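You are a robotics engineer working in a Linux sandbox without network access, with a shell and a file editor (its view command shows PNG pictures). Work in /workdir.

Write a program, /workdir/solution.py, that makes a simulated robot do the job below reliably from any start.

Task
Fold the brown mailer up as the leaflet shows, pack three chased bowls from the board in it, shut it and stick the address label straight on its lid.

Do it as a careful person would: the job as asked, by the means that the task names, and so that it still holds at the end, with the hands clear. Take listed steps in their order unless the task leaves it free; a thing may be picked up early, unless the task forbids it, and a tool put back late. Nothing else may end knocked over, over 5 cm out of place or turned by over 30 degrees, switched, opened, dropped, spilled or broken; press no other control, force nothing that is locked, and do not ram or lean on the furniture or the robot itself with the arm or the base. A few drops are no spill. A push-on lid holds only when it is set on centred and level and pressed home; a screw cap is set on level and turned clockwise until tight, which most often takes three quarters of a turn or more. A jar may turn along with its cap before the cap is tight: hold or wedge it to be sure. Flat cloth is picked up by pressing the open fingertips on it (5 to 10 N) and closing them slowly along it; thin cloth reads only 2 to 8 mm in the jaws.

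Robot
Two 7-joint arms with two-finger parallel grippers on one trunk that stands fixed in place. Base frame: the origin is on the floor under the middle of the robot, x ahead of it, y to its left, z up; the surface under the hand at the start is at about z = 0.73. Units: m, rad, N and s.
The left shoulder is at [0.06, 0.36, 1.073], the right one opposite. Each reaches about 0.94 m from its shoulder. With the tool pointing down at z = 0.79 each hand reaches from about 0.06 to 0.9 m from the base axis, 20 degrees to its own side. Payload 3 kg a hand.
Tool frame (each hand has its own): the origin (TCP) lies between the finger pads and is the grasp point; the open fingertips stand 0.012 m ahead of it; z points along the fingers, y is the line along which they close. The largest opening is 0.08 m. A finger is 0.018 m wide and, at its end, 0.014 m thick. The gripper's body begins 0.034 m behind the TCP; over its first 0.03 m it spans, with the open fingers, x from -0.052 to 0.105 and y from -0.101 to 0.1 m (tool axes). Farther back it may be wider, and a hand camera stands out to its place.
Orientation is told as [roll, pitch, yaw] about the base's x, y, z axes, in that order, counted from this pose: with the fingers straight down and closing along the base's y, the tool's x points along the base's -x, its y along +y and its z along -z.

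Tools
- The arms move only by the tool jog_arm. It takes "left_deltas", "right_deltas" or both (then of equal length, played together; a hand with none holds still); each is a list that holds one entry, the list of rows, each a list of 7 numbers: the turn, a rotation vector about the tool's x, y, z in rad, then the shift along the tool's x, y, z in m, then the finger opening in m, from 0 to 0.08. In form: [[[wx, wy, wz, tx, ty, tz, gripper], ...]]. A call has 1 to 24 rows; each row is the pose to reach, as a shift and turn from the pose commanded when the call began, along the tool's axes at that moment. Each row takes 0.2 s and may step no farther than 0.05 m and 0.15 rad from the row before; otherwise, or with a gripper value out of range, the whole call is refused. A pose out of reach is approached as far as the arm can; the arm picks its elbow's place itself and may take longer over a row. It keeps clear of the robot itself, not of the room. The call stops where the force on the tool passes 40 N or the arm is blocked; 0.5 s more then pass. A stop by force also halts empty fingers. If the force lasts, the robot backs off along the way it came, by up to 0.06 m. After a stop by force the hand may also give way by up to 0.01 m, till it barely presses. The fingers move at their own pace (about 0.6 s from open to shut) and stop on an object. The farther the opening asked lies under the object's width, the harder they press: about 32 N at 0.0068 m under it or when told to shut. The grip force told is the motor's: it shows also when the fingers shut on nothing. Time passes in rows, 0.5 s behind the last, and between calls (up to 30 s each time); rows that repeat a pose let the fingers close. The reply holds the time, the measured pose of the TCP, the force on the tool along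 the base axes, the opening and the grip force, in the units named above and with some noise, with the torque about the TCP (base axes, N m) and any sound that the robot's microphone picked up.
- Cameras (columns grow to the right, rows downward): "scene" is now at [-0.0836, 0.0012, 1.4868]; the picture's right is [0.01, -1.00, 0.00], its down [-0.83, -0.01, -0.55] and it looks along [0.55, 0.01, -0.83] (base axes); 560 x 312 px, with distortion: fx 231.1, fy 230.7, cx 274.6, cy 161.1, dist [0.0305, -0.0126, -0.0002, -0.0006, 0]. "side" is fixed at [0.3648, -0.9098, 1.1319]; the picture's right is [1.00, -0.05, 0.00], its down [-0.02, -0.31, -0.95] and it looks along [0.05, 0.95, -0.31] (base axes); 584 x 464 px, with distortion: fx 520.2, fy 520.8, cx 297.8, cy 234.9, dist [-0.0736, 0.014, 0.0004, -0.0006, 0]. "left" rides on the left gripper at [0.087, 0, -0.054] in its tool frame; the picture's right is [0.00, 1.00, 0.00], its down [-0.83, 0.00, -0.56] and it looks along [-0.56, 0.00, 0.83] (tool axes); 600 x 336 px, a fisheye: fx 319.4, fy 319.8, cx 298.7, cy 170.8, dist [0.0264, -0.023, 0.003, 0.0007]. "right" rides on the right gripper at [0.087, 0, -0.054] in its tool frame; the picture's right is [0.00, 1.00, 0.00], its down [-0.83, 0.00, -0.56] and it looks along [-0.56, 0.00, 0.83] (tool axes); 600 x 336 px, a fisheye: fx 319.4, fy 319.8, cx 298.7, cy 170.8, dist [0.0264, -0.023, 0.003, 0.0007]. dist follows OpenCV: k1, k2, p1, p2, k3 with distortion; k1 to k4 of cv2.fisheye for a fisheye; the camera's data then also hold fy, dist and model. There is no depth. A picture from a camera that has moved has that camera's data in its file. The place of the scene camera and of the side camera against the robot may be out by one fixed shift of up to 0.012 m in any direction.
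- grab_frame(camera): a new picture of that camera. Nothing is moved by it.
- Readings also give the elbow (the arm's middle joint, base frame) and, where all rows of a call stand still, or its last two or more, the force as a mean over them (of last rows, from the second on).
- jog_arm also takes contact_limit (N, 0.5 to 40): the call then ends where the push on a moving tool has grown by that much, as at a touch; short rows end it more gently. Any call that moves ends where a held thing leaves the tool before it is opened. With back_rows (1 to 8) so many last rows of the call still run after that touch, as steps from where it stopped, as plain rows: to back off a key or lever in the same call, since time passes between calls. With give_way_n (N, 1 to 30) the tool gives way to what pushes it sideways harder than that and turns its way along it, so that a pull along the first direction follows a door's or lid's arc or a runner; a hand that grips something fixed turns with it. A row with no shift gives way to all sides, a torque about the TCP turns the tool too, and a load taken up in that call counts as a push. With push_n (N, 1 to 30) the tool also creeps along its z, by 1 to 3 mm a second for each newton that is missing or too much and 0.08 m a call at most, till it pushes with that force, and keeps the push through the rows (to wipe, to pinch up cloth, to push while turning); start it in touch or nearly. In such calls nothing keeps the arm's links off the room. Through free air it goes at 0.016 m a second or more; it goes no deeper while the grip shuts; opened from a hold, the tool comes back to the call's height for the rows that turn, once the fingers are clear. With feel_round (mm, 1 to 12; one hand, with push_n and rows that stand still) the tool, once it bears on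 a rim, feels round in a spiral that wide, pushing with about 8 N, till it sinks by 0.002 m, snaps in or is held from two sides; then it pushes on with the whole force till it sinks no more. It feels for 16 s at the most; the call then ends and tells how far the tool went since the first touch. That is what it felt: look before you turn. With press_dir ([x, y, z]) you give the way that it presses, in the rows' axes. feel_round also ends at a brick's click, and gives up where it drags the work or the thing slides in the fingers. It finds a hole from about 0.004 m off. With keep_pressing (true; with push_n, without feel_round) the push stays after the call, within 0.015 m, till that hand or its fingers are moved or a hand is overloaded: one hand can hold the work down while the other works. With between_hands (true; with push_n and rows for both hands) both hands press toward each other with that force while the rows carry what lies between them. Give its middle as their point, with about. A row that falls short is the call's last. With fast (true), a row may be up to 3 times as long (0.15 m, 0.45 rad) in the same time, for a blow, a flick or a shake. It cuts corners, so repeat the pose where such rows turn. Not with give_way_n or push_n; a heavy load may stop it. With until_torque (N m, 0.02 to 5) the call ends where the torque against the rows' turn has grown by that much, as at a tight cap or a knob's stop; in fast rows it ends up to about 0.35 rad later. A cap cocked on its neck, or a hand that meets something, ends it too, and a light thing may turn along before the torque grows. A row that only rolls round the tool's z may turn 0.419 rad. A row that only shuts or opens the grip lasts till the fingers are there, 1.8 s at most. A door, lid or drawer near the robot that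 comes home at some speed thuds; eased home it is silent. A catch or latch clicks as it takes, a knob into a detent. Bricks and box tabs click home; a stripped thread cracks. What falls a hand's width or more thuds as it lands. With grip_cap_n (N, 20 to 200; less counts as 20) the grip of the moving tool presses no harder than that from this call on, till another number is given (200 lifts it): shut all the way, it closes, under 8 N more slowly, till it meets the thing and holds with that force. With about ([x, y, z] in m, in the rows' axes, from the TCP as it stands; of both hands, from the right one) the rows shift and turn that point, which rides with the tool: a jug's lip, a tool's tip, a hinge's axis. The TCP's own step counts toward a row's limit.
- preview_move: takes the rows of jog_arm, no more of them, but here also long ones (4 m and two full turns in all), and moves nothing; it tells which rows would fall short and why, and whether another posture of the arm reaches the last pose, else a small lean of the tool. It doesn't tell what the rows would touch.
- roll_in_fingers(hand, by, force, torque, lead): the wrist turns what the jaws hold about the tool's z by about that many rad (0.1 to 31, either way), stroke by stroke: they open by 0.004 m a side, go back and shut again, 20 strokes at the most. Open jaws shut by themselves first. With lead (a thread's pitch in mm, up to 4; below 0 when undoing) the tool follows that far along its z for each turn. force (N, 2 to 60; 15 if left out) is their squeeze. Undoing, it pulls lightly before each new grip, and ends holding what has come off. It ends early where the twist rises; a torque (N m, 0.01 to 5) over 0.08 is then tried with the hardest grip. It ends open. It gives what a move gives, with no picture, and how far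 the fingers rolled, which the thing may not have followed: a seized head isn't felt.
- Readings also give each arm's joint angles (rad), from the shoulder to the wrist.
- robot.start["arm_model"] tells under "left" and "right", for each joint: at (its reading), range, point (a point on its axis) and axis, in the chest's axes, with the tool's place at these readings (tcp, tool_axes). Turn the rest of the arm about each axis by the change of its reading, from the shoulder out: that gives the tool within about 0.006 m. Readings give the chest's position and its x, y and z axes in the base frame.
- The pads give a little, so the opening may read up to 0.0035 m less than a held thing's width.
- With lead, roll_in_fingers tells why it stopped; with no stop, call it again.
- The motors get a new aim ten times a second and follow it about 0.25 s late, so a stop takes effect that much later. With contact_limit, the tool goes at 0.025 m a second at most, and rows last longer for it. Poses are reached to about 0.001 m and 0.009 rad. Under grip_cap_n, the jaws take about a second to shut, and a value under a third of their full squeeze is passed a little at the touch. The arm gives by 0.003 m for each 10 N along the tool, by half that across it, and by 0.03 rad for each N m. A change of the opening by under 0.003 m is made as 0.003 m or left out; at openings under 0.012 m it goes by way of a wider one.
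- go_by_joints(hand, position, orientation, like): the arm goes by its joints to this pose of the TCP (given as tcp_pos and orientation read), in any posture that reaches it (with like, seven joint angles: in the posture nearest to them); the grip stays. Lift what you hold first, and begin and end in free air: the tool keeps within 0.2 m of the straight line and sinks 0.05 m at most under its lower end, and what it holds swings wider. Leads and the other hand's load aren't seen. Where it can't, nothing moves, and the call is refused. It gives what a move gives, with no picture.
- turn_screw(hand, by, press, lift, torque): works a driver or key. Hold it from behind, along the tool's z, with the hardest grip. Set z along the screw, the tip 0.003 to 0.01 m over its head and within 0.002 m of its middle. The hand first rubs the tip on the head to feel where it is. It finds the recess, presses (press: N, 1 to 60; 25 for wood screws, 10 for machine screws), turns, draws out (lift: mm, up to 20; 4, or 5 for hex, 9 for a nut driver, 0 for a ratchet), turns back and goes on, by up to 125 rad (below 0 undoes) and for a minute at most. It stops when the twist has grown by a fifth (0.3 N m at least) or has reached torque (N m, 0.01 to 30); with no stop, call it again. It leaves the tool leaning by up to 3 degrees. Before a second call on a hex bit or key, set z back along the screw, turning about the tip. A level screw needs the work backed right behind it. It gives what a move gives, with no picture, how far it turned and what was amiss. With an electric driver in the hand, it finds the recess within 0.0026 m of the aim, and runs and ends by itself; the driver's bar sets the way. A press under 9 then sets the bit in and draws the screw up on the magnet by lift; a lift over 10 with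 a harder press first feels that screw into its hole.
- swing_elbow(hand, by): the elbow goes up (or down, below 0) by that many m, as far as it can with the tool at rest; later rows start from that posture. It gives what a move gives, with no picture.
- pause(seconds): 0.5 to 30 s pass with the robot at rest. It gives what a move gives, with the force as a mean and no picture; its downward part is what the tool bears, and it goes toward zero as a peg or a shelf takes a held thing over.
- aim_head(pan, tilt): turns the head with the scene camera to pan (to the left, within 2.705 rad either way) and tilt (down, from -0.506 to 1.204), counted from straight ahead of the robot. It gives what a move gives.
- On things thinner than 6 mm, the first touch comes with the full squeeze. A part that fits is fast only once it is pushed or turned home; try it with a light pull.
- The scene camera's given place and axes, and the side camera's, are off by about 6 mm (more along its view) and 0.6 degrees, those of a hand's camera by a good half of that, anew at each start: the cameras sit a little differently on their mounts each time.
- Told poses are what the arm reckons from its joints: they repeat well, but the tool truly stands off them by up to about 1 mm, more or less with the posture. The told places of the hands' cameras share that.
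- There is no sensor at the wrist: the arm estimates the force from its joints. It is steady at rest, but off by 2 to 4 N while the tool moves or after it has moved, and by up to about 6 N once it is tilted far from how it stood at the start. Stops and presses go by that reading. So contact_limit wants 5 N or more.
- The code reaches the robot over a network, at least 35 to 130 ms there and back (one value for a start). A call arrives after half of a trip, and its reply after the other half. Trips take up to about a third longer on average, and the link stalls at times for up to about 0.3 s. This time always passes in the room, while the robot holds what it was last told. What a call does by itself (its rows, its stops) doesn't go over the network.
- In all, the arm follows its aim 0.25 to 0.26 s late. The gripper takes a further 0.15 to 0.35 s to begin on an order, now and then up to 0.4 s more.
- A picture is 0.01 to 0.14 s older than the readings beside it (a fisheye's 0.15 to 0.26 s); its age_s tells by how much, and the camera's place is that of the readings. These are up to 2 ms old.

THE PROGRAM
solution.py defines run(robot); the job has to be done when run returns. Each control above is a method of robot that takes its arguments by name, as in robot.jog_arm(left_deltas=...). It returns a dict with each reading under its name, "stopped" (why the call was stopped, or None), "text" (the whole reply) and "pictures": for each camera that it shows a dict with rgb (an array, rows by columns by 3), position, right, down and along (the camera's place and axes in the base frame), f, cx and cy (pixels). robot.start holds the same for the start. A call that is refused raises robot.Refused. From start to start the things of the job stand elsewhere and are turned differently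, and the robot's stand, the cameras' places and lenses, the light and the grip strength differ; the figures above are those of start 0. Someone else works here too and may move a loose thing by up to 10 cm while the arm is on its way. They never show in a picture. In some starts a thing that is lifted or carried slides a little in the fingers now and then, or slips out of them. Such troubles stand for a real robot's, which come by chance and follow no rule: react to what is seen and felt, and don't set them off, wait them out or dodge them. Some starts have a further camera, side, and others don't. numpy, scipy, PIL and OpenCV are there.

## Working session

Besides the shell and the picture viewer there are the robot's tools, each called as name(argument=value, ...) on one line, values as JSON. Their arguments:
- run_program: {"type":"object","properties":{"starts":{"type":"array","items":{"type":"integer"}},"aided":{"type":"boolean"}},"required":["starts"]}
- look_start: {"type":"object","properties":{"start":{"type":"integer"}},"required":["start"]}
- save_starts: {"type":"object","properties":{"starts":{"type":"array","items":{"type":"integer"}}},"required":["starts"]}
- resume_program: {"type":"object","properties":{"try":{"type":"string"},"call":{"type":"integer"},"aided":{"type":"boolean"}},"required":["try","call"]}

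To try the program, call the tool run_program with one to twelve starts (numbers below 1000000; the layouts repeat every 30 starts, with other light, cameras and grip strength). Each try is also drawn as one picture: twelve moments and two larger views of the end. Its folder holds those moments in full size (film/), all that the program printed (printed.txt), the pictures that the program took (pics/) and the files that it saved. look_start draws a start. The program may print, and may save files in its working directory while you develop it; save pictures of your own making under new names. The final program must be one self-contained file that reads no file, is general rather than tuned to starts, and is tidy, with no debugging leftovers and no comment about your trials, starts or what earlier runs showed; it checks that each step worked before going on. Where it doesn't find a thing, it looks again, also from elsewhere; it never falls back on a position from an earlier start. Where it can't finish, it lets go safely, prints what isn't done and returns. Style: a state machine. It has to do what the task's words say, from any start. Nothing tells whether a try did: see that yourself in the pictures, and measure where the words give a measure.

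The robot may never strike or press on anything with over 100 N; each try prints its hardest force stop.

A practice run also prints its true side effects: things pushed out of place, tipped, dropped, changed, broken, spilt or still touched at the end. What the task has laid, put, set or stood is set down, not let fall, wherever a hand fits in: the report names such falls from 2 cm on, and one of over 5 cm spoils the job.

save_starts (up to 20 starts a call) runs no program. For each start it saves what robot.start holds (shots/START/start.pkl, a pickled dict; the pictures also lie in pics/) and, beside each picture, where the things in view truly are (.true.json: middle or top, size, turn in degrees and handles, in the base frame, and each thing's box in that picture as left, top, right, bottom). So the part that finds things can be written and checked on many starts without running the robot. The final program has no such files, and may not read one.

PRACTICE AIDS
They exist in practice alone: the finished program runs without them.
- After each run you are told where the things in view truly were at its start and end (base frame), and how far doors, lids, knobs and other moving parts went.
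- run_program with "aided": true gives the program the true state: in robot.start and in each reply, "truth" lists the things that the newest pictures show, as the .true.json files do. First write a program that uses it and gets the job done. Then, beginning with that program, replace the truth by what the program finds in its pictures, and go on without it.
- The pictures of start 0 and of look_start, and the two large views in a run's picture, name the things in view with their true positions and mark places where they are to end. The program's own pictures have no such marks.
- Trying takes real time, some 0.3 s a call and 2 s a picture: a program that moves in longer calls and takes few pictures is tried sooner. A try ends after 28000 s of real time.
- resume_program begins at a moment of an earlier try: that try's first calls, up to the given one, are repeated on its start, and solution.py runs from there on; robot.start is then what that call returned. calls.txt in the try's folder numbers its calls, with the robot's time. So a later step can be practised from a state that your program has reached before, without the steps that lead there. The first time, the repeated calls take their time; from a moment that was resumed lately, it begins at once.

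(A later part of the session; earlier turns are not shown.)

```bash
cd /workdir; wc -l src/*.py; cat src/e_job.py
```

```text
  168 src/a_geo.py
  272 src/b_arms.py
  196 src/c_moves.py
   77 src/d_layout.py
  199 src/d_scene.py
  200 src/d_view.py
  757 src/e_job.py
 1869 total


# ---------------------------------------------------------------- the job

SAFE_HEIGHT = 235.0             # fingertips this high pass over the upright lid
HANDY_DEPTH, CRAMPED_DEPTH = 500.0, 380.0   # where the arms work best, and where the elbows run out of room
BOWL_PLACES = [((34, -2), (56, 26)), ((-34, -2), (-56, 26)), ((0, -11), None)]    # set down at, pushed on to
TRIES = 3

State = namedtuple("State", "name action creases is_done")


def ears(side):
    return [part(side, "back ear"), part(side, "front ear")]


class Job:
    def __init__(self, robot):
        self.arms = Arms(robot)
        self.scene = Scene(self.arms)
        self.angles = self.scene.angles
        self.go, self.travel = self.arms.go, self.arms.travel
        self.work, self.wait = self.arms.work, self.arms.wait
        self.troubles = (Failed, robot.Refused)
        self.holding, self.latched = set(), set()
        self.attempt, self.berth, self.labelled = 0, None, False

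    # ---- the state machine

    def states(self):
        """In the leaflet's order: what each state does, which creases it moves and how to tell that it worked."""
        def past(angle, *creases):
            return lambda: all(self.angles[name] > angle for name in creases)

        def side_states(side):
            outer, walls = part(side, "outer"), ["front", "back"] * (side == LEFT)
            return [
                State(f"fold the {HAND[side]} ears in", lambda: self.fold_ears(side), walls + ears(side), past(55, *ears(side))),
                State(f"raise the {HAND[side]} side", lambda: self.raise_side(side), walls + [outer], past(25, outer)),
                State(f"roll the {HAND[side]} side in", lambda: self.fold_side(side), walls + [outer],
                      lambda: side in self.latched and past(78, outer)()),
            ]

        def wing_state(side):
            wing = part(side, "wing")
            return State(f"fold the {wing}", lambda: self.fold_wing(side), [wing], past(78, wing))

        front = ["front", part(LEFT, "front ear"), part(RIGHT, "front ear")]
        return [
            State("find the things", self.survey, [], lambda: self.scene.loose),
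            State("lift the front wall", self.lift_front, front, lambda: self.holding or past(38, "front")()),
            State("crease the front wall", self.crease_front, front, past(88, "front")),
            State("start the back crease", self.crease_back, ["back", "front"], past(12, "back")),
            State("lift the back wall", self.lift_back, ["back"], past(33, "back")),
            State("crease the back wall", self.push_back_over, ["back", "front"], past(76, "back")),
            *side_states(LEFT),
            *side_states(RIGHT),
            State("pack the bowls", self.pack, [], lambda: len(self.scene.packed) >= 3),
            State("fold the tuck flap", self.fold_tuck, ["tuck"], past(55, "tuck")),
            wing_state(LEFT),
            wing_state(RIGHT),
            State("bend the lid forward", self.bend_lid, ["lid"], past(30, "lid")),
            State("shut the lid", self.shut, ["lid"], past(85, "lid")),
            State("stick the label on", self.stick_label, ["lid"], lambda: self.labelled),
        ]

    def run(self):
        states = self.states()
        while states and self.attempt < TRIES:
            if self.carry_out(states[0]):
                states, self.attempt = states[1:], 0
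            else:
                self.attempt += 1
        if states:
            print("Not done:", "; ".join(state.name for state in states))
        self.withdraw()

    def carry_out(self, state):
        """One attempt at a state, followed by a look at what came of it."""
        print(f"{state.name}, attempt {self.attempt + 1}")
        if not (self.succeeds(self.square_up) and self.succeeds(state.action)):
            self.withdraw()
        if (self.scene.loose or self.scene.packed) and not self.succeeds(self.look, *state.creases):
            self.withdraw()
            return False
        return state.is_done()

    def succeeds(self, action, *arguments):
        try:
            action(*arguments)
        except self.troubles as trouble:
            print(f"Trouble: {trouble}")
            return False
        return True

    def withdraw(self):
        """Backs out of the last stroke, lets go of what the hands hold or press and takes them up out of the work."""
        def lift(side):
            hand = self.arms[side]
            if side in self.holding or hand.opening < hand.width - 0.5:
                self.work({side: [hand.pose, min(hand.width + 20, 80)]}, GENTLE)
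            if hand.pose.p[2] < SAFE_HEIGHT - 20:
                back = hand.pose @ Pose((0, 0, -50))
                self.go({side: [back, back.shifted(0, 0, max(SAFE_HEIGHT - back.p[2], 0))]}, 15)

        self.succeeds(self.arms.retrace)
        for side in sorted(HAND, key=lambda side: (side in self.holding, -self.arms[side].pose.p[2])):
            self.succeeds(lift, side)
        self.holding.clear()

    # ---- getting about

    @property
    def box(self):
        return self.scene.box

    def at(self, point, R):
        return self.box @ place(point, R)

    def outward(self, pose, side, x, y, z):
        """The pose shifted along the mailer's axes, x toward this side."""
        return pose.shifted(*self.box.R @ (side * x, y, z))

    def perch(self, side):
        """Where a hand waits and looks at the mailer from."""
        x, y, _ = clear_of_shoulder(side, self.box.p + (side * 160, -110, 0))
        return place((x, y, SAFE_HEIGHT), attitude(side, np.degrees(np.arctan2(y - self.box.p[1] - 40, 160))))

    def rest(self, *sides):
        for side in sides:
            self.travel(side, self.perch(side))

    def look(self, *creases):
        """Looks at the mailer with the hands that do not hold it."""
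        sides = [side for side in (RIGHT, LEFT) if side not in self.holding]
        self.rest(*sides)
        self.scene.follow(self.scene.views(*sides), creases)

    def survey(self):
        self.go({side: [80, place((side * (330 + 30 * self.attempt), 400, 300), attitude(side, -90))] for side in HAND})
        overview, views = self.scene.find_blank(0.9 - 0.1 * self.attempt), []
        x, y, _ = self.box((0, 40, 0))
        for heading, dx, dy, z in ((-90, 210 + 40 * self.attempt, -150, 270), (0, 150, -60, 200)):
            self.go({side: [place(clear_of_shoulder(side, (x + side * dx, y + dy, z)), attitude(side, heading))]
                     for side in HAND})
            views += self.scene.views(LEFT, RIGHT)
        self.rest(LEFT, RIGHT)
        self.scene.take_stock(overview, views + self.scene.views(LEFT, RIGHT))

    def station(self, y, left_room, right_room, behind=80):
        """A square place for the mailer at depth y, near the middle, with this room to either side."""
        low, high = self.scene.free_span(y - 80, y + behind)
        low, high = low + left_room, high - right_room
        return Pose((np.clip(0, low, high) if low < high else (low + high) / 2, y, 0))

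    def depth(self, nearest, farthest):
        """The handiest depth for the mailer within these distances from the table's edge. The farthest
        keeps the hands off the leaflet that stands behind the work."""
        return max(np.clip(HANDY_DEPTH, self.scene.edge + nearest, self.scene.edge + farthest), CRAMPED_DEPTH)

    # ---- moving and holding the mailer

    def slide(self, goal):
        """Slides the flat blank over the table between two fingertips, one in a notch on either side."""
        def hands(boxes, out, *heights):
            return {side: [0] + [in_notch(side, box, out, z) for box in boxes for z in heights] for side in HAND}

        self.go(hands([self.box], 8, 110))
        self.go(hands([self.box], 8, 12), 14)
        self.work(hands([self.box], 8, 1), GENTLE)
        self.work(hands([self.box], 0, 1), GENTLE)
        self.work(hands(self.scene.free_way(goal), 0, 1), 12)
        self.scene.box = goal
        self.go(hands([goal], 3, 1, 100), 20)
        self.look()

    def pinch_front(self, side, x, lean, elbow=0):
        pose = self.box @ front_pinch(side, x, 89, lean)
        self.travel(side, pose @ Pose((0, 0, -75)), elbow)
        self.go({side: [30, pose]}, 15)
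        self.close_on(side, "front wall")
        self.angles["front"] = 89

    def close_on(self, side, panel):
        self.arms.seize(side, panel, 1, 11)
        self.holding.add(side)

    def carry(self, side, goal):
        """Draws the mailer to `goal` with the hand that holds it."""
        now = self.arms[side].aim
        then = goal @ self.box.inverse() @ now
        self.work({side: [now.shifted(0, 0, 2), then.shifted(0, 0, 2), then]}, 15)
        self.scene.box = self.berth = goal

    def move_to(self, goal):
        side = LEFT if LEFT in self.latched or self.angles[part(LEFT, "outer")] < 15 else RIGHT
        self.pinch_front(side, 70, 15)
        self.carry(side, goal)
        self.let_go(side)
        self.look()

    def square_up(self):
        """Puts the open mailer back where it was last set down, if it has been knocked out of that place."""
        if not self.berth or self.holding or self.angles["front"] < 75 or self.angles["lid"] > 20:
            return
        if np.linalg.norm(self.berth.p - self.box.p) > 20 or abs(yaw_of(self.box)) > 6:
            self.move_to(self.berth)

    def bear_down(self, side, by):
        self.work({side: [self.arms[side].aim.shifted(0, 0, -by)]}, 2)

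    def let_go(self, side, opening=30):
        self.work({side: [self.arms[side].pose]}, 2)
        self.arms.grip(side, opening)
        self.holding.discard(side)
        self.go({side: [self.arms[side].aim @ Pose((0, 0, -65))]}, 30)

    def pin(self, side, pose, opening, elbow=0):
        """Presses the card on the table with the fingertips at `pose`."""
        self.travel(side, pose.shifted(0, 0, 80), elbow)
        self.go({side: [opening, pose.shifted(0, 0, 16)]}, 20)
        self.work({side: [pose]}, GENTLE)
        self.bear_down(side, np.clip((16 - self.arms[side].force[2]) / 2.5, -2, 3))

    def hold_wall(self, side):
        pose = self.at((side * 99.8, -42, 32), attitude(side, -90))
        self.travel(side, pose.shifted(0, 0, 80))
        self.go({side: [40, pose]}, 16)
        self.arms.seize(side, "side wall", 6, 14)
        self.bear_down(side, 4)

    # ---- front and back wall

    def bring_to_edge(self):
        """Squares the blank with its front wall over the table's edge, where a finger gets under it.
        It has some play between the fingers, so each further slide aims past the goal by what was missing."""
        edge = self.scene.edge
        least, most = 13, np.clip(edge - ROBOT_FRONT - 5, 21, 35)
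        aim = goal = self.station(edge + HALF_DEPTH + FRONT_HEIGHT - (least + most) / 2, 232, 232)
        for _ in range(2 * TRIES):
            overhang = edge - self.box(wall_point("front", LIFTER_X, FRONT_HEIGHT, 0))[1]
            if least <= overhang <= most and abs(self.box.p[0] - goal.p[0]) < 15 and abs(yaw_of(self.box)) < 5:
                return
            self.slide(aim)
            x, y, _ = aim.p + np.clip(goal.p - self.box.p, -6, 6)
            aim = flat(x, y, yaw_of(aim) - np.clip(yaw_of(self.box), -2, 2))
        raise Failed("the blank does not slide into place")

    def lift_front(self):
        """Lifts the front wall by its overhanging edge, and closes the right hand on it once it is upright."""
        def closing(opening):
            return [opening, self.box @ front_lift(92, opening)]

        first = self.angles["front"]
        if first < 25:
            self.bring_to_edge()
        holder = self.box @ place((-52, 68, 1), turn(EX, -3.5) @ attitude(LEFT, 0, 20), (0, 42, TIP))
        start = self.box @ front_lift(first, gap=6 + first / 5)
        self.travel(RIGHT, start.shifted(30, max(360 - start.p[1], 0), 80), 30)
        self.pin(LEFT, holder, 80)
        self.go({RIGHT: [80, start.shifted(0, 0, 22)]}, 20)
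        self.go({RIGHT: [start]}, GENTLE)
        if self.arms[RIGHT].pose.p[2] > start.p[2] + 3:
            raise Failed("the finger does not get past the table's edge")
        self.work({RIGHT: [self.box @ front_lift(first)]}, 2)
        self.work({RIGHT: [self.box @ front_lift(angle) for angle in steps(first, 92, 6)]
                   + [item for opening in steps(80, 12, 14) for item in closing(opening)]})
        self.arms.ease(LEFT)
        self.close_on(RIGHT, "front wall")
        self.go({LEFT: [self.outward(holder, LEFT, 30, 0, 90)]}, 30)
        self.work({RIGHT: [self.box @ front_pinch(RIGHT, LIFTER_X, 90, LIFTER_LEAN, 37)]}, GENTLE)
        self.angles["front"] = 90

    def stand_front_up(self):
        """Takes the slanting front wall between the right fingers, which set it upright as they close."""
        def astride(share):
            return self.box @ front_pinch(RIGHT, LIFTER_X, 90, LIFTER_LEAN, 37).shifted(0, share * (rear + fore) / 2, 0)

        angle = self.angles["front"]
        rear, fore = 16 - 24 * cos(angle) / sin(angle), -16 - FRONT_HEIGHT * cos(angle)
        self.travel(RIGHT, astride(1).shifted(0, 0, 70))
        self.go({RIGHT: [rear - fore, astride(1)]}, 15)
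        self.work({RIGHT: [item for share in steps(1, 0, 0.2)
                           for item in (12 + share * (rear - fore - 12), astride(share))]})
        self.close_on(RIGHT, "front wall")

    def crease_front(self):
        """Leans the front wall over in the right hand; the left then presses it further by its edge,
        so that it springs back to square."""
        def presser(angle, bearing=4.0):
            return (self.box @ front_press(angle)).shifted(0, 0, -bearing)

        deepest, hand = 153 + 3 * self.attempt, self.arms[LEFT]
        if not self.holding:
            self.stand_front_up()
        self.carry(RIGHT, self.station(self.depth(75, 165), 232, 232, 220))
        self.angles["front"] = 90
        self.look()
        upright = self.box.inverse() @ self.arms[RIGHT].pose
        self.work({RIGHT: [self.box @ hinge(vec(0, -HALF_DEPTH, MID), -EX, angle) @ upright for angle in steps(0, 28, 4)]})
        self.travel(LEFT, presser(114, -50))
        self.go({LEFT: [0, presser(114, -10)]}, 10)
        self.work({LEFT: [presser(114, 6)]}, GENTLE)
        self.let_go(RIGHT)
        self.work({LEFT: [presser(angle) for angle in steps(114, deepest, 5)]}, 5)
        for _ in range(3):
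            self.wait(1)
            self.bear_down(LEFT, np.clip(hand.pose.p[2] - presser(deepest, 0).p[2], -3, 4))
        self.wait(3)
        self.work({LEFT: [presser(angle, 1) for angle in steps(deepest, 110, 6)]}, 6)
        self.go({LEFT: [presser(98, -10), presser(95, -50)]}, 12)
        self.angles.update({"front": springs_back_to(deepest), **{part(side, "front ear"): -34 for side in HAND}})
< truncated lines 322-454 >
....aim, side, 22, 0, 50)]}, 20)

    def leave_front_leaning(self, side):
        """Lets go of the front wall a little past square: an ear that points upward jams the rolled side."""
        lean = self.box @ hinge(vec(0, -HALF_DEPTH, MID), -EX, 4) @ self.box.inverse()
        self.work({side: [lean @ self.arms[side].aim]}, 1)
        self.wait(2)
        self.let_go(side)
        self.angles["front"] = 91

    def hold_lid(self, side):
        """Holds the back wall square, and the mailer down, by the end of the tuck flap."""
        first, now = self.angles["back"], self.arms[side].aim
        pose = self.box @ lid_pinch(side, first)
        above = pose @ Pose((0, 0, -45))
        self.go({side: [70, now.shifted(0, 0, above.p[2] - now.p[2]), above, pose]}, 30)
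        self.close_on(side, "tuck flap")
        self.work({side: [(self.box @ lid_pinch(side, angle)).shifted(0, 0, -4)
                          for angle in (first, *steps(first, 93, 3))]}, 4)
        self.angles["back"] = 92

    def roll_side(self, side):
        """Rolls the inner wall over the ears and squeezes it against the outer one."""
        def astride(x, z, opening=56):
            return self.box @ straddle(side, x, z, opening)

        def raised(angle):
            x, _, z = side_point(side, (angle, 0, 0), 111.3)[0]
            return astride(side * x + 14, z - 17)

        def bent(angle):
            x, _, z = side_point(side, (90, angle, 0), WALL_HEIGHT + np.interp(angle, (0, 90), (40, 46)))[0]
            return astride(side * x + 14, z)

        def leaning(lean, opening):
            return [opening, self.box @ hinge(vec(side * 105, 0, 38), side * EY, lean) @ straddle(side, 105 - opening, 38, opening)]

        rolled_before = self.angles[part(side, "top")] > 28
        start = astride(35 + WALL_HEIGHT * cos(self.angles[part(side, "outer")]), 38, 80) if rolled_before else raised(38)
        self.travel(side, start.shifted(0, 0, 70))
        self.go({side: [80 if rolled_before else 56, start]}, 16)
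        if rolled_before:
            reach_over = [(0, 80), (18, 80), (35, 80), (35, 64), (35, 48), (18, 45), (0, 42)]
            self.work({side: [item for state in reach_over for item in leaning(*state)]}, 6)
        else:
            self.work({side: [*map(raised, steps(38, 90, 6)), *map(bent, steps(0, 92, 8))]}, 8)
            self.wait(2)
            self.work({side: [astride(64, 42), 42, astride(63, 40, 42)]}, 4)
        self.work({side: [astride(63, 13, 42)]}, 4)
        for opening in (30, 20, 12):
            self.work({side: [opening, astride(105 - opening, 13, opening)]}, GENTLE)
            self.wait(0.5)
        self.arms.grip(side, 0)

    def press_tabs_home(self, side, clicks):
        """Presses the palm on top of the squeezed wall till its tabs have clicked into their slots.
        Where they stand beside the slots, twisting the loose fingers about the wall eases them over."""
        def astride(z, twist=0):
            return self.at((side * 100, -5, z), attitude(side, twist - 90))

        for twist in (0, 15, 18, 18):
            if side in self.latched or self.arms[side].width > 18:
                break
            self.arms.grip(side, 15)
            self.go({side: [astride(14)]}, GENTLE)
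            self.arms.grip(side, 10)
            self.work({side: [astride(8), *(astride(8, angle) for angle in steps(0, twist, 0.7)), astride(8)]}, GENTLE)
            self.work({side: [astride(3)]}, 2)
            self.wait(1)
            self.work({side: [astride(13)]}, GENTLE)
            if self.arms.clicks > clicks:
                self.latched.add(side)
        self.arms.grip(side, 70)
        self.angles.update({part(side, name): 90 for name in ("front ear", "back ear")})
        self.angles.update({part(side, name): 90 if side in self.latched else 54 for name in SIDE_CHAIN})
        self.go({side: [astride(100)]}, 20)

    # ---- the bowls

    def pack(self):
        self.travel(RIGHT, place((320, self.box.p[1], SAFE_HEIGHT), attitude(RIGHT, -45)))
        if self.attempt:
            self.look_into_box()
        for _ in range(3 - len(self.scene.packed)):
            count = len(self.scene.packed)
            self.pack_bowl(*BOWL_PLACES[count])
            self.look_into_box()
            if len(self.scene.packed) <= count:
                raise Failed("the bowl is not in the mailer")

    def look_into_box(self):
        self.travel(LEFT, self.at((0, -30, 120), attitude(LEFT, -90)))
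        views = self.scene.views(LEFT, RIGHT)
        self.scene.follow(views, [])
        self.scene.find_packed_bowls(views[0])
        self.go({LEFT: [self.at((-260, -40, 150), attitude(LEFT, -90))]})

    def find_bowl(self):
        """Brings the open left hand over the nearest loose bowl, and returns the middle of its rim."""
        R = attitude(LEFT, -90)
        lookouts = [self.scene.board((0, y, 220)) for y in (-60, 90)] + [self.box((-200, -40, 220))]
        bowl = None
        for _ in range(8):
            if not self.scene.loose and not lookouts:
                break
            if bowl is not None and not is_apart(bowl, self.scene.loose):
                target = min(self.scene.loose, key=lambda other: np.linalg.norm(other - bowl))
                if height < 100:
                    return target
                bowl, height = target, 75
                self.go({LEFT: [upright_or_leaning(LEFT, (*bowl[:2], height + TIP))]})
            else:
                bowl, height = min(self.scene.loose, key=lambda p: p[1], default=None), 150
                point = lookouts.pop(0) if bowl is None else (bowl[0], bowl[1] - 20, height)
                self.travel(LEFT, place(clear_of_shoulder(LEFT, point), R))
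                self.arms.grip(LEFT, 80)
            self.scene.find_loose_bowls(*self.scene.views(LEFT))
        raise Failed("no loose bowl is to be seen")

    def pack_bowl(self, spot, corner):
        R = attitude(LEFT, -90)

        def inside(x, y, z):
            return self.at((x, y, z), R)

        def above(z):
            return upright_or_leaning(LEFT, (*bowl[:2], z + TIP))

        bowl = self.find_bowl()
        self.go({LEFT: [above(55), above(bowl[2] - 11)]}, 15)
        self.arms.seize(LEFT, "bowl", 46, 58)
        self.scene.loose = [other for other in self.scene.loose if other is not bowl]
        x, y = spot
        abreast = place((min(bowl[0], self.box.p[0] - 240), self.box((0, y, 0))[1], 54), R)
        self.work({LEFT: [above(54), abreast, inside(-160, y, 54), inside(-150, y, 80), inside(x, y, 80),
                          inside(x, y, 22)]}, 35, bears=())
        self.work({LEFT: [inside(x, y, 13)]}, 1.5)
        self.arms.grip(LEFT, 62)
        self.go({LEFT: [inside(x, y, 45)]}, 20)
        if corner:
            self.go({LEFT: [24, inside(x, y, 46), inside(x, y - 40, 45), inside(x, y - 40, 14)]}, 15)
            self.work({LEFT: [inside(x, y - 30, 14), inside(corner[0], corner[1] - 33, 14)]}, 6)
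            self.go({LEFT: [inside(corner[0], corner[1] - 40, 14)]}, 6)
        self.go({LEFT: [inside(x, -30, 100), 80, inside(0, -30, 120)]})

    # ---- tuck flap, wings and lid

    def fold_tuck(self):
        def pinched(first, last, size):
            return [self.box @ tuck_pinch(angle) for angle in steps(first, last, size)]

        self.hold_wall(RIGHT)
        pose = self.box @ tuck_pinch(0)
        self.travel(LEFT, pose.shifted(0, 0, 60))
        self.go({LEFT: [40, pose]}, 15)
        self.arms.seize(LEFT, "tuck flap", 1, 11)
        self.work({LEFT: pinched(0, 62, 4)})
        self.wait(3)
        self.work({LEFT: pinched(62, 31, 6)})
        self.angles["tuck"] = 33
        self.arms.grip(LEFT, 30)
        self.go({LEFT: [self.arms[LEFT].aim @ Pose((0, 0, -45))]})
        start, end = self.box @ tuck_push(18), self.box @ tuck_push(125)
        self.go({LEFT: [start.shifted(0, 0, 35), start]})
        self.work({LEFT: [self.box @ tuck_push(angle) for angle in steps(18, 125, 6)]}, 6)
        self.wait(5)
        self.work({LEFT: [80, end.shifted(0, -16, 0)]}, GENTLE)
        self.angles["tuck"] = springs_back_to(125)
        self.go({LEFT: [end.shifted(0, -18, 80)]}, 20)
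        self.rest(LEFT)
        self.let_go(RIGHT, 40)

    def fold_wing(self, side):
        def pusher(first, last, size):
            return [self.box @ wing_push(side, angle) for angle in steps(first, last, size)]

        start = self.box @ wing_push(side, -12)
        self.travel(side, self.outward(start, side, 80, -20, 90))
        self.hold_wall(-side)
        self.go({side: [0, self.outward(start, side, 40, 0, 20), start]}, 25)
        self.work({side: pusher(-12, 164, 8)}, 8)
        self.wait(6)
        self.work({side: pusher(164, 80, 12)}, 12)
        self.angles[part(side, "wing")] = 88
        self.go({side: [self.outward(self.arms[side].aim, side, 90, -30, 50)]})
        self.let_go(-side, 40)

    def bend_lid(self):
        def drawn(first, last):
            return [self.box @ lid_draw(angle) for angle in steps(first, last, 3)]

        first = self.angles["lid"]
        start = self.box @ lid_draw(first)
        self.travel(RIGHT, start.shifted(0, 0, 70))
        self.go({RIGHT: [0, start.shifted(0, 0, 18)]}, 10)
        self.work({RIGHT: [start]}, GENTLE)
        self.work({RIGHT: drawn(first, 78)}, 6)
        self.wait(3)
        self.work({RIGHT: drawn(78, 45)}, 8)
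        self.angles["lid"] = springs_back_to(78)
        self.go({RIGHT: [self.arms[RIGHT].aim.shifted(0, 0, 60)]}, 12)

    def shut(self):
        def astride(states):
            poses = [lid_straddle(*state) for state in states]
            return [item for opening, pose in poses for item in (opening, self.box @ pose)]

        tuck = self.angles["tuck"]
        opening, start = astride([(60, tuck)])
        home = astride([(90, 114, 1)])[1]
        stop = self.box @ backstop()
        behind = self.outward(stop, LEFT, 0, 22, 0)
        self.travel(LEFT, self.outward(behind, LEFT, 130, 0, 130), 25)
        self.go({LEFT: [80, self.outward(behind, LEFT, 20, 10, 70), behind]}, 25)
        self.work({LEFT: [stop]}, GENTLE)
        self.travel(RIGHT, self.outward(start, RIGHT, 20, -15, 90))
        self.go({RIGHT: [opening, start.shifted(0, 0, 50)]}, 15)
        self.work({RIGHT: [start]}, 4)
        self.work({RIGHT: astride((60, angle) for angle in steps(tuck, 118, 4))}, GENTLE)
        self.wait(0.5)
        self.work({RIGHT: astride((angle, 179 - angle) for angle in steps(60, 70, 2))}, GENTLE)
        self.work({RIGHT: astride([(72, 114, 0.25), (74, 114, 0.45)])}, GENTLE)
        self.go({LEFT: [behind, self.outward(behind, LEFT, 30, 25, 30), self.outward(behind, LEFT, 170, 10, 60)]}, 25)
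        self.work({RIGHT: astride((angle, 114, min((angle - 70) / 8, 1)) for angle in steps(74, 90, 2))}, GENTLE)
        self.bear_down(RIGHT, 7)
        self.wait(3)
        self.work({RIGHT: [home]}, GENTLE)
        self.angles["lid"] = 90
        self.go({RIGHT: [home.shifted(0, 0, 70)]}, 12)

    # ---- the label

    def stick_label(self):
        def room(way):
            wrist = (self.scene.label @ label_pinch(way, -56, 59))(WRIST)
            return min(np.linalg.norm(wrist - SHOULDER), ROOMY)

        label = self.label_on_lid() if self.attempt else None
        if not label:
            way = max(HAND, key=room)
            self.take_label(way)
            self.lay_label(way)
            self.look("lid")
            label = self.label_on_lid()
        if not label:
            raise Failed("the label is not on the lid")
        self.press_label(label)
        self.labelled = True

    def travel_sideways(self, way, pose):
        self.travel(RIGHT, pose, wrist=(1.5 * way, 1.3, -0.7 * way))

    def take_label(self, way):
        """Peels the label off its feeder. If it is gone from there it may cling to a finger, so they shut all the same."""
        self.travel(RIGHT, place(clear_of_shoulder(RIGHT, self.scene.label((-40, -20, 130))), attitude(RIGHT, -60)))
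        label = self.scene.find_label(self.scene.views(RIGHT), self.scene.label, (120, 120))
        if not label:
            return self.arms.grip(RIGHT, 0)
        self.scene.set_label(label)
        pinch = label @ label_pinch(way, -26, 4)
        before = pinch.shifted(*label.R @ (0, -30, 30))
        self.travel_sideways(way, before.shifted(0, 0, 40))
        self.go({RIGHT: [44, before]}, 15)
        self.go({RIGHT: [pinch]}, 8)
        self.arms.grip(RIGHT, 0)
        self.work({RIGHT: [pinch.shifted(*label.R @ (0, -14, 70))]}, 5)

    def lay_label(self, way):
        """Sets the label's far edge on the lid and rolls it down from there, allowing for how it sits in the fingers.
        The left hand holds it down while the right one pulls free of the glue."""
        hand, seat = self.arms[RIGHT], held_label(way)
        aside = self.at((-200, 100, SAFE_HEIGHT), attitude(LEFT, 20))
        self.travel(LEFT, aside)
        self.travel_sideways(way, self.box @ label_lowered(way, LABEL_TOUCH + 40))
        self.travel(LEFT, self.at((-50, 150, 225), attitude(LEFT, 60)))
        self.go({RIGHT: [self.box @ label_lowered(way, LABEL_TOUCH + 15)]}, 10)
        views = self.scene.views(LEFT)
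        self.scene.follow(views, [])
        held = self.scene.find_label(views, hand.pose @ seat, (18, 18))
        if not held:
            raise Failed("the label is not in the fingers")
        slip = (hand.pose @ seat).inverse() @ held
        regrip = seat @ flat(slip.p[0], 0, yaw_of(slip)).inverse() @ seat.inverse()
        heights = steps(LABEL_TOUCH + 15, 15, 3)
        self.work({RIGHT: [self.box @ label_lowered(way, height) @ regrip for height in heights]}, GENTLE)
        holder = self.box @ label_holder()
        self.go({LEFT: [12, self.outward(holder, LEFT, 0, 50, 90), holder.shifted(0, 0, 20)]}, 25)
        self.work({LEFT: [holder.shifted(0, 0, -5)]}, GENTLE)
        self.work({RIGHT: [10, hand.aim @ Pose((0, 5 * way, 0))]}, GENTLE)
        self.wait(1)
        self.work({RIGHT: [self.outward(hand.aim, RIGHT, 0, -45, 0)]}, GENTLE)
        self.arms.ease(LEFT)
        self.go({LEFT: [holder.shifted(0, 0, 20), self.outward(holder, LEFT, 60, 70, 110)]}, 25)
        self.go({RIGHT: [self.outward(hand.aim, RIGHT, 0, -10, 90)]}, 15)
        self.travel(LEFT, aside)

    def label_on_lid(self):
        return self.scene.find_label(self.scene.views(LEFT, RIGHT), self.box @ Pose((0, 0, RIM - 2)), (66, 24))

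    def press_label(self, label):
        """Dabs the label down all over, from its stuck end on."""
        def tip(x, y, z):
            return label @ place((x, y, z), attitude(RIGHT, -90))

        spots = [(x, y) for y in (30, 10, -10, -30) for x in (-15, 15)]
        self.travel(RIGHT, tip(*spots[0], 60))
        self.go({RIGHT: [0, tip(*spots[0], 12)]}, 15)
        self.work({RIGHT: [tip(*spot, z) for spot in spots for z in (8, 3, 1, -1, -3, -5, -5, 8)]}, 5)
        self.go({RIGHT: [tip(*spots[-1], 60)]}, 20)


def run(robot):
    Job(robot).run()
```

```bash
cd /workdir; sed -n 318,460p src/e_job.py
```

```text
                    for angle in steps(first, last, 4)]

        holder = self.at((70, 100, -2), attitude(RIGHT, 90, 15, 45))
        self.pinch_front(LEFT, 70, 15)
        self.pin(RIGHT, holder, 0, 20)
        self.work({LEFT: tipped(0, 60)})
        self.wait(3)
        self.work({LEFT: tipped(60, 30)})
        self.arms.ease(RIGHT)
        self.go({RIGHT: [holder.shifted(10, 10, 42), holder.shifted(90, 10, 110)]}, 25)
        self.travel(RIGHT, self.at((270, 60, 200), attitude(RIGHT, 0)))
        self.work({LEFT: tipped(30, 0)})
        self.angles["back"] = 22
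        self.carry(LEFT, self.station(self.depth(45, 100), 232, 232, 220))
        self.let_go(LEFT)

    def lift_back(self):
        def lifter(first, last):
            return [self.box @ back_lift(angle) for angle in steps(first, last, 6)]

        first, holder = max(self.angles["back"], 21), self.at((-30, -22, -3), attitude(LEFT, -90, 8, -90))
        start = (self.box @ back_lift(first - 3)).shifted(13, 0, -4)
        self.travel(RIGHT, start.shifted(120, -20, 115))
        self.pin(LEFT, holder, 70)
        self.go({RIGHT: [0, start.shifted(45, 0, 45), start]}, 14)
        self.work({RIGHT: lifter(first, 100)}, 20)
        self.wait(3)
        self.work({RIGHT: lifter(100, 40)}, 25)
        self.angles["back"] = 54
        self.arms.ease(LEFT)
        self.go({LEFT: [holder.shifted(0, 0, 80)], RIGHT: [self.arms[RIGHT].aim.shifted(150, -20, 60)]}, 25)

    def push_back_over(self):
        def pusher(first, last, *height):
            return [self.box @ back_push(angle, *height) for angle in steps(first, last, 5)]

        first, holder = self.angles["back"], self.at((-198, 0, -4), attitude(LEFT, 0))
        start = (self.box @ back_push(first, 215)).shifted(0, 10, -22)
        self.pin(LEFT, holder, 50)
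        self.travel(RIGHT, self.outward(start, RIGHT, 170, -30, 50))
        self.go({RIGHT: [0, self.outward(start, RIGHT, 120, 0, 0), start]})
        self.work({RIGHT: pusher(first, 132)}, 20)
        self.work({RIGHT: [self.box @ back_push(132, 60), self.box @ back_push(134, 46)]}, 12)
        self.work({RIGHT: pusher(134, 158, 46)}, 4)
        self.wait(6)
        self.work({RIGHT: [self.box @ back_push(132, 46), self.box @ back_push(130)] + pusher(130, 78)}, 20)
        self.angles["back"] = 86
        self.arms.ease(LEFT)
        self.go({RIGHT: [self.arms[RIGHT].aim.shifted(0, 10, 60)], LEFT: [holder.shifted(0, 0, 110)]})
        self.go({RIGHT: [self.at((200, 30, 260), attitude(RIGHT, -90))]})

    # ---- ears and side walls

    def hold_front(self, side):
        """Takes the mailer by its front wall to where there is room to work on its other side, and holds it there."""
        if side in self.holding:
            return
        goal = self.station(self.depth(65, 260), *((240, 232) if side == RIGHT else (120, 326)))
        if self.box.p[1] < goal.p[1] - 50:
            self.move_to(goal)
        self.pinch_front(side, *FRONT_HOLDS[side])
        self.carry(side, goal)
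        self.bear_down(side, 6)
        self.look()

    def fold_ears(self, side):
        self.hold_front(-side)
        if self.angles[part(side, "back ear")] <= 55:
            self.fold_ear(side, "back ear", back_ear_push, (-23, 136, 66), [(52, -12, 120), (22, -8, 48)], (20, -10, 70))
        if self.angles[part(side, "front ear")] <= 55:
            self.fold_ear(side, "front ear", front_ear_push, (-45, 145, 72), [(0, 0, 70)], (25, -10, 70))

    def fold_side(self, side):
        outer, top, inner = (part(side, name) for name in SIDE_CHAIN)
        self.hold_front(-side)
        if side == LEFT:
            self.leave_front_leaning(RIGHT)
            self.scene.follow(self.scene.views(LEFT), ["back"])
            self.hold_lid(RIGHT)
        self.look(outer, *[(top, inner)] * bool(self.attempt))
        clicks = self.arms.clicks
        self.roll_side(side)
        self.press_tabs_home(side, clicks)
        if side == RIGHT:
            self.bear_down(LEFT, -6)
            self.rest(RIGHT)
            self.carry(LEFT, self.station(self.depth(65, 260), 220, 240))
        self.let_go(-side)
        self.go({-side: [self.outward(self.arms[-side].aim, -side, 0, -50, 0)]})
        self.angles["back"] = self.angles["front"] = 90

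    def fold_ear(self, side, name, push, stroke, way_in, way_out):
        def pusher(first, last, size):
            poses = [push(side, self.angles, angle) for angle in steps(first, last, size)]
            return [item for opening, pose in poses for item in (opening, self.box @ pose)]

        first, deepest, last = stroke
        opening, start = push(side, self.angles, first)
        start = self.box @ start
        way_in = [self.outward(start, side, *shift) for shift in way_in]
        self.travel(side, way_in[0], 22 if (side, name) == (RIGHT, "back ear") else 0)
        self.go({side: [opening, *way_in, start]}, 20)
        self.work({side: pusher(first, deepest, 10)}, 10)
        self.wait(3)
        self.work({side: pusher(deepest, last, 12)}, 14)
        self.angles[part(side, name)] = springs_back_to(deepest - 8)
        self.go({side: [self.outward(self.arms[side].aim, side, *way_out)]}, 30)

    def raise_side(self, side):
        """The holding hand tips the mailer back, so that a finger gets under the side and raises it."""
        def lifter(first, last, size):
            return [self.box @ side_lift(side, angle) for angle in steps(first, last, size)]

        self.hold_front(-side)
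        holder, start = self.arms[-side].aim, self.box @ side_lift(side, 0, 24)
        tipped = [self.box @ tipping(angle) @ self.box.inverse() @ holder.shifted(0, 0, min(angle, 5))
                  for angle in range(0, 25, 3)]
        self.travel(side, self.outward(start, side, 35, -20, 90))
        self.go({side: [0, self.outward(start, side, 14, 0, 40)]})
        self.work({-side: tipped}, 8)
        self.go({side: [self.outward(start, side, 14, 0, 0), start]}, 12)
        self.work({-side: tipped[-2::-1],
                   side: [self.box @ side_lift(side, 20 * share, 24 * (1 - share)) for share in steps(0, 1, 1 / 8)]}, 5)
        self.work({side: lifter(20, 50, 6) + lifter(50, 92, 6)}, 10)
        self.wait(2)
        self.work({side: lifter(92, 52, 10) + lifter(52, 38, 14)}, 20)
        self.angles[part(side, "outer")] = 40
        self.go({side: [self.outward(self.arms[side].aim, side, 22, 0, 50)]}, 20)

    def leave_front_leaning(self, side):
        """Lets go of the front wall a little past square: an ear that points upward jams the rolled side."""
        lean = self.box @ hinge(vec(0, -HALF_DEPTH, MID), -EX, 4) @ self.box.inverse()
        self.work({side: [lean @ self.arms[side].aim]}, 1)
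        self.wait(2)
        self.let_go(side)
        self.angles["front"] = 91

    def hold_lid(self, side):
        """Holds the back wall square, and the mailer down, by the end of the tuck flap."""
        first, now = self.angles["back"], self.arms[side].aim
        pose = self.box @ lid_pinch(side, first)
        above = pose @ Pose((0, 0, -45))
        self.go({side: [70, now.shifted(0, 0, above.p[2] - now.p[2]), above, pose]}, 30)
```

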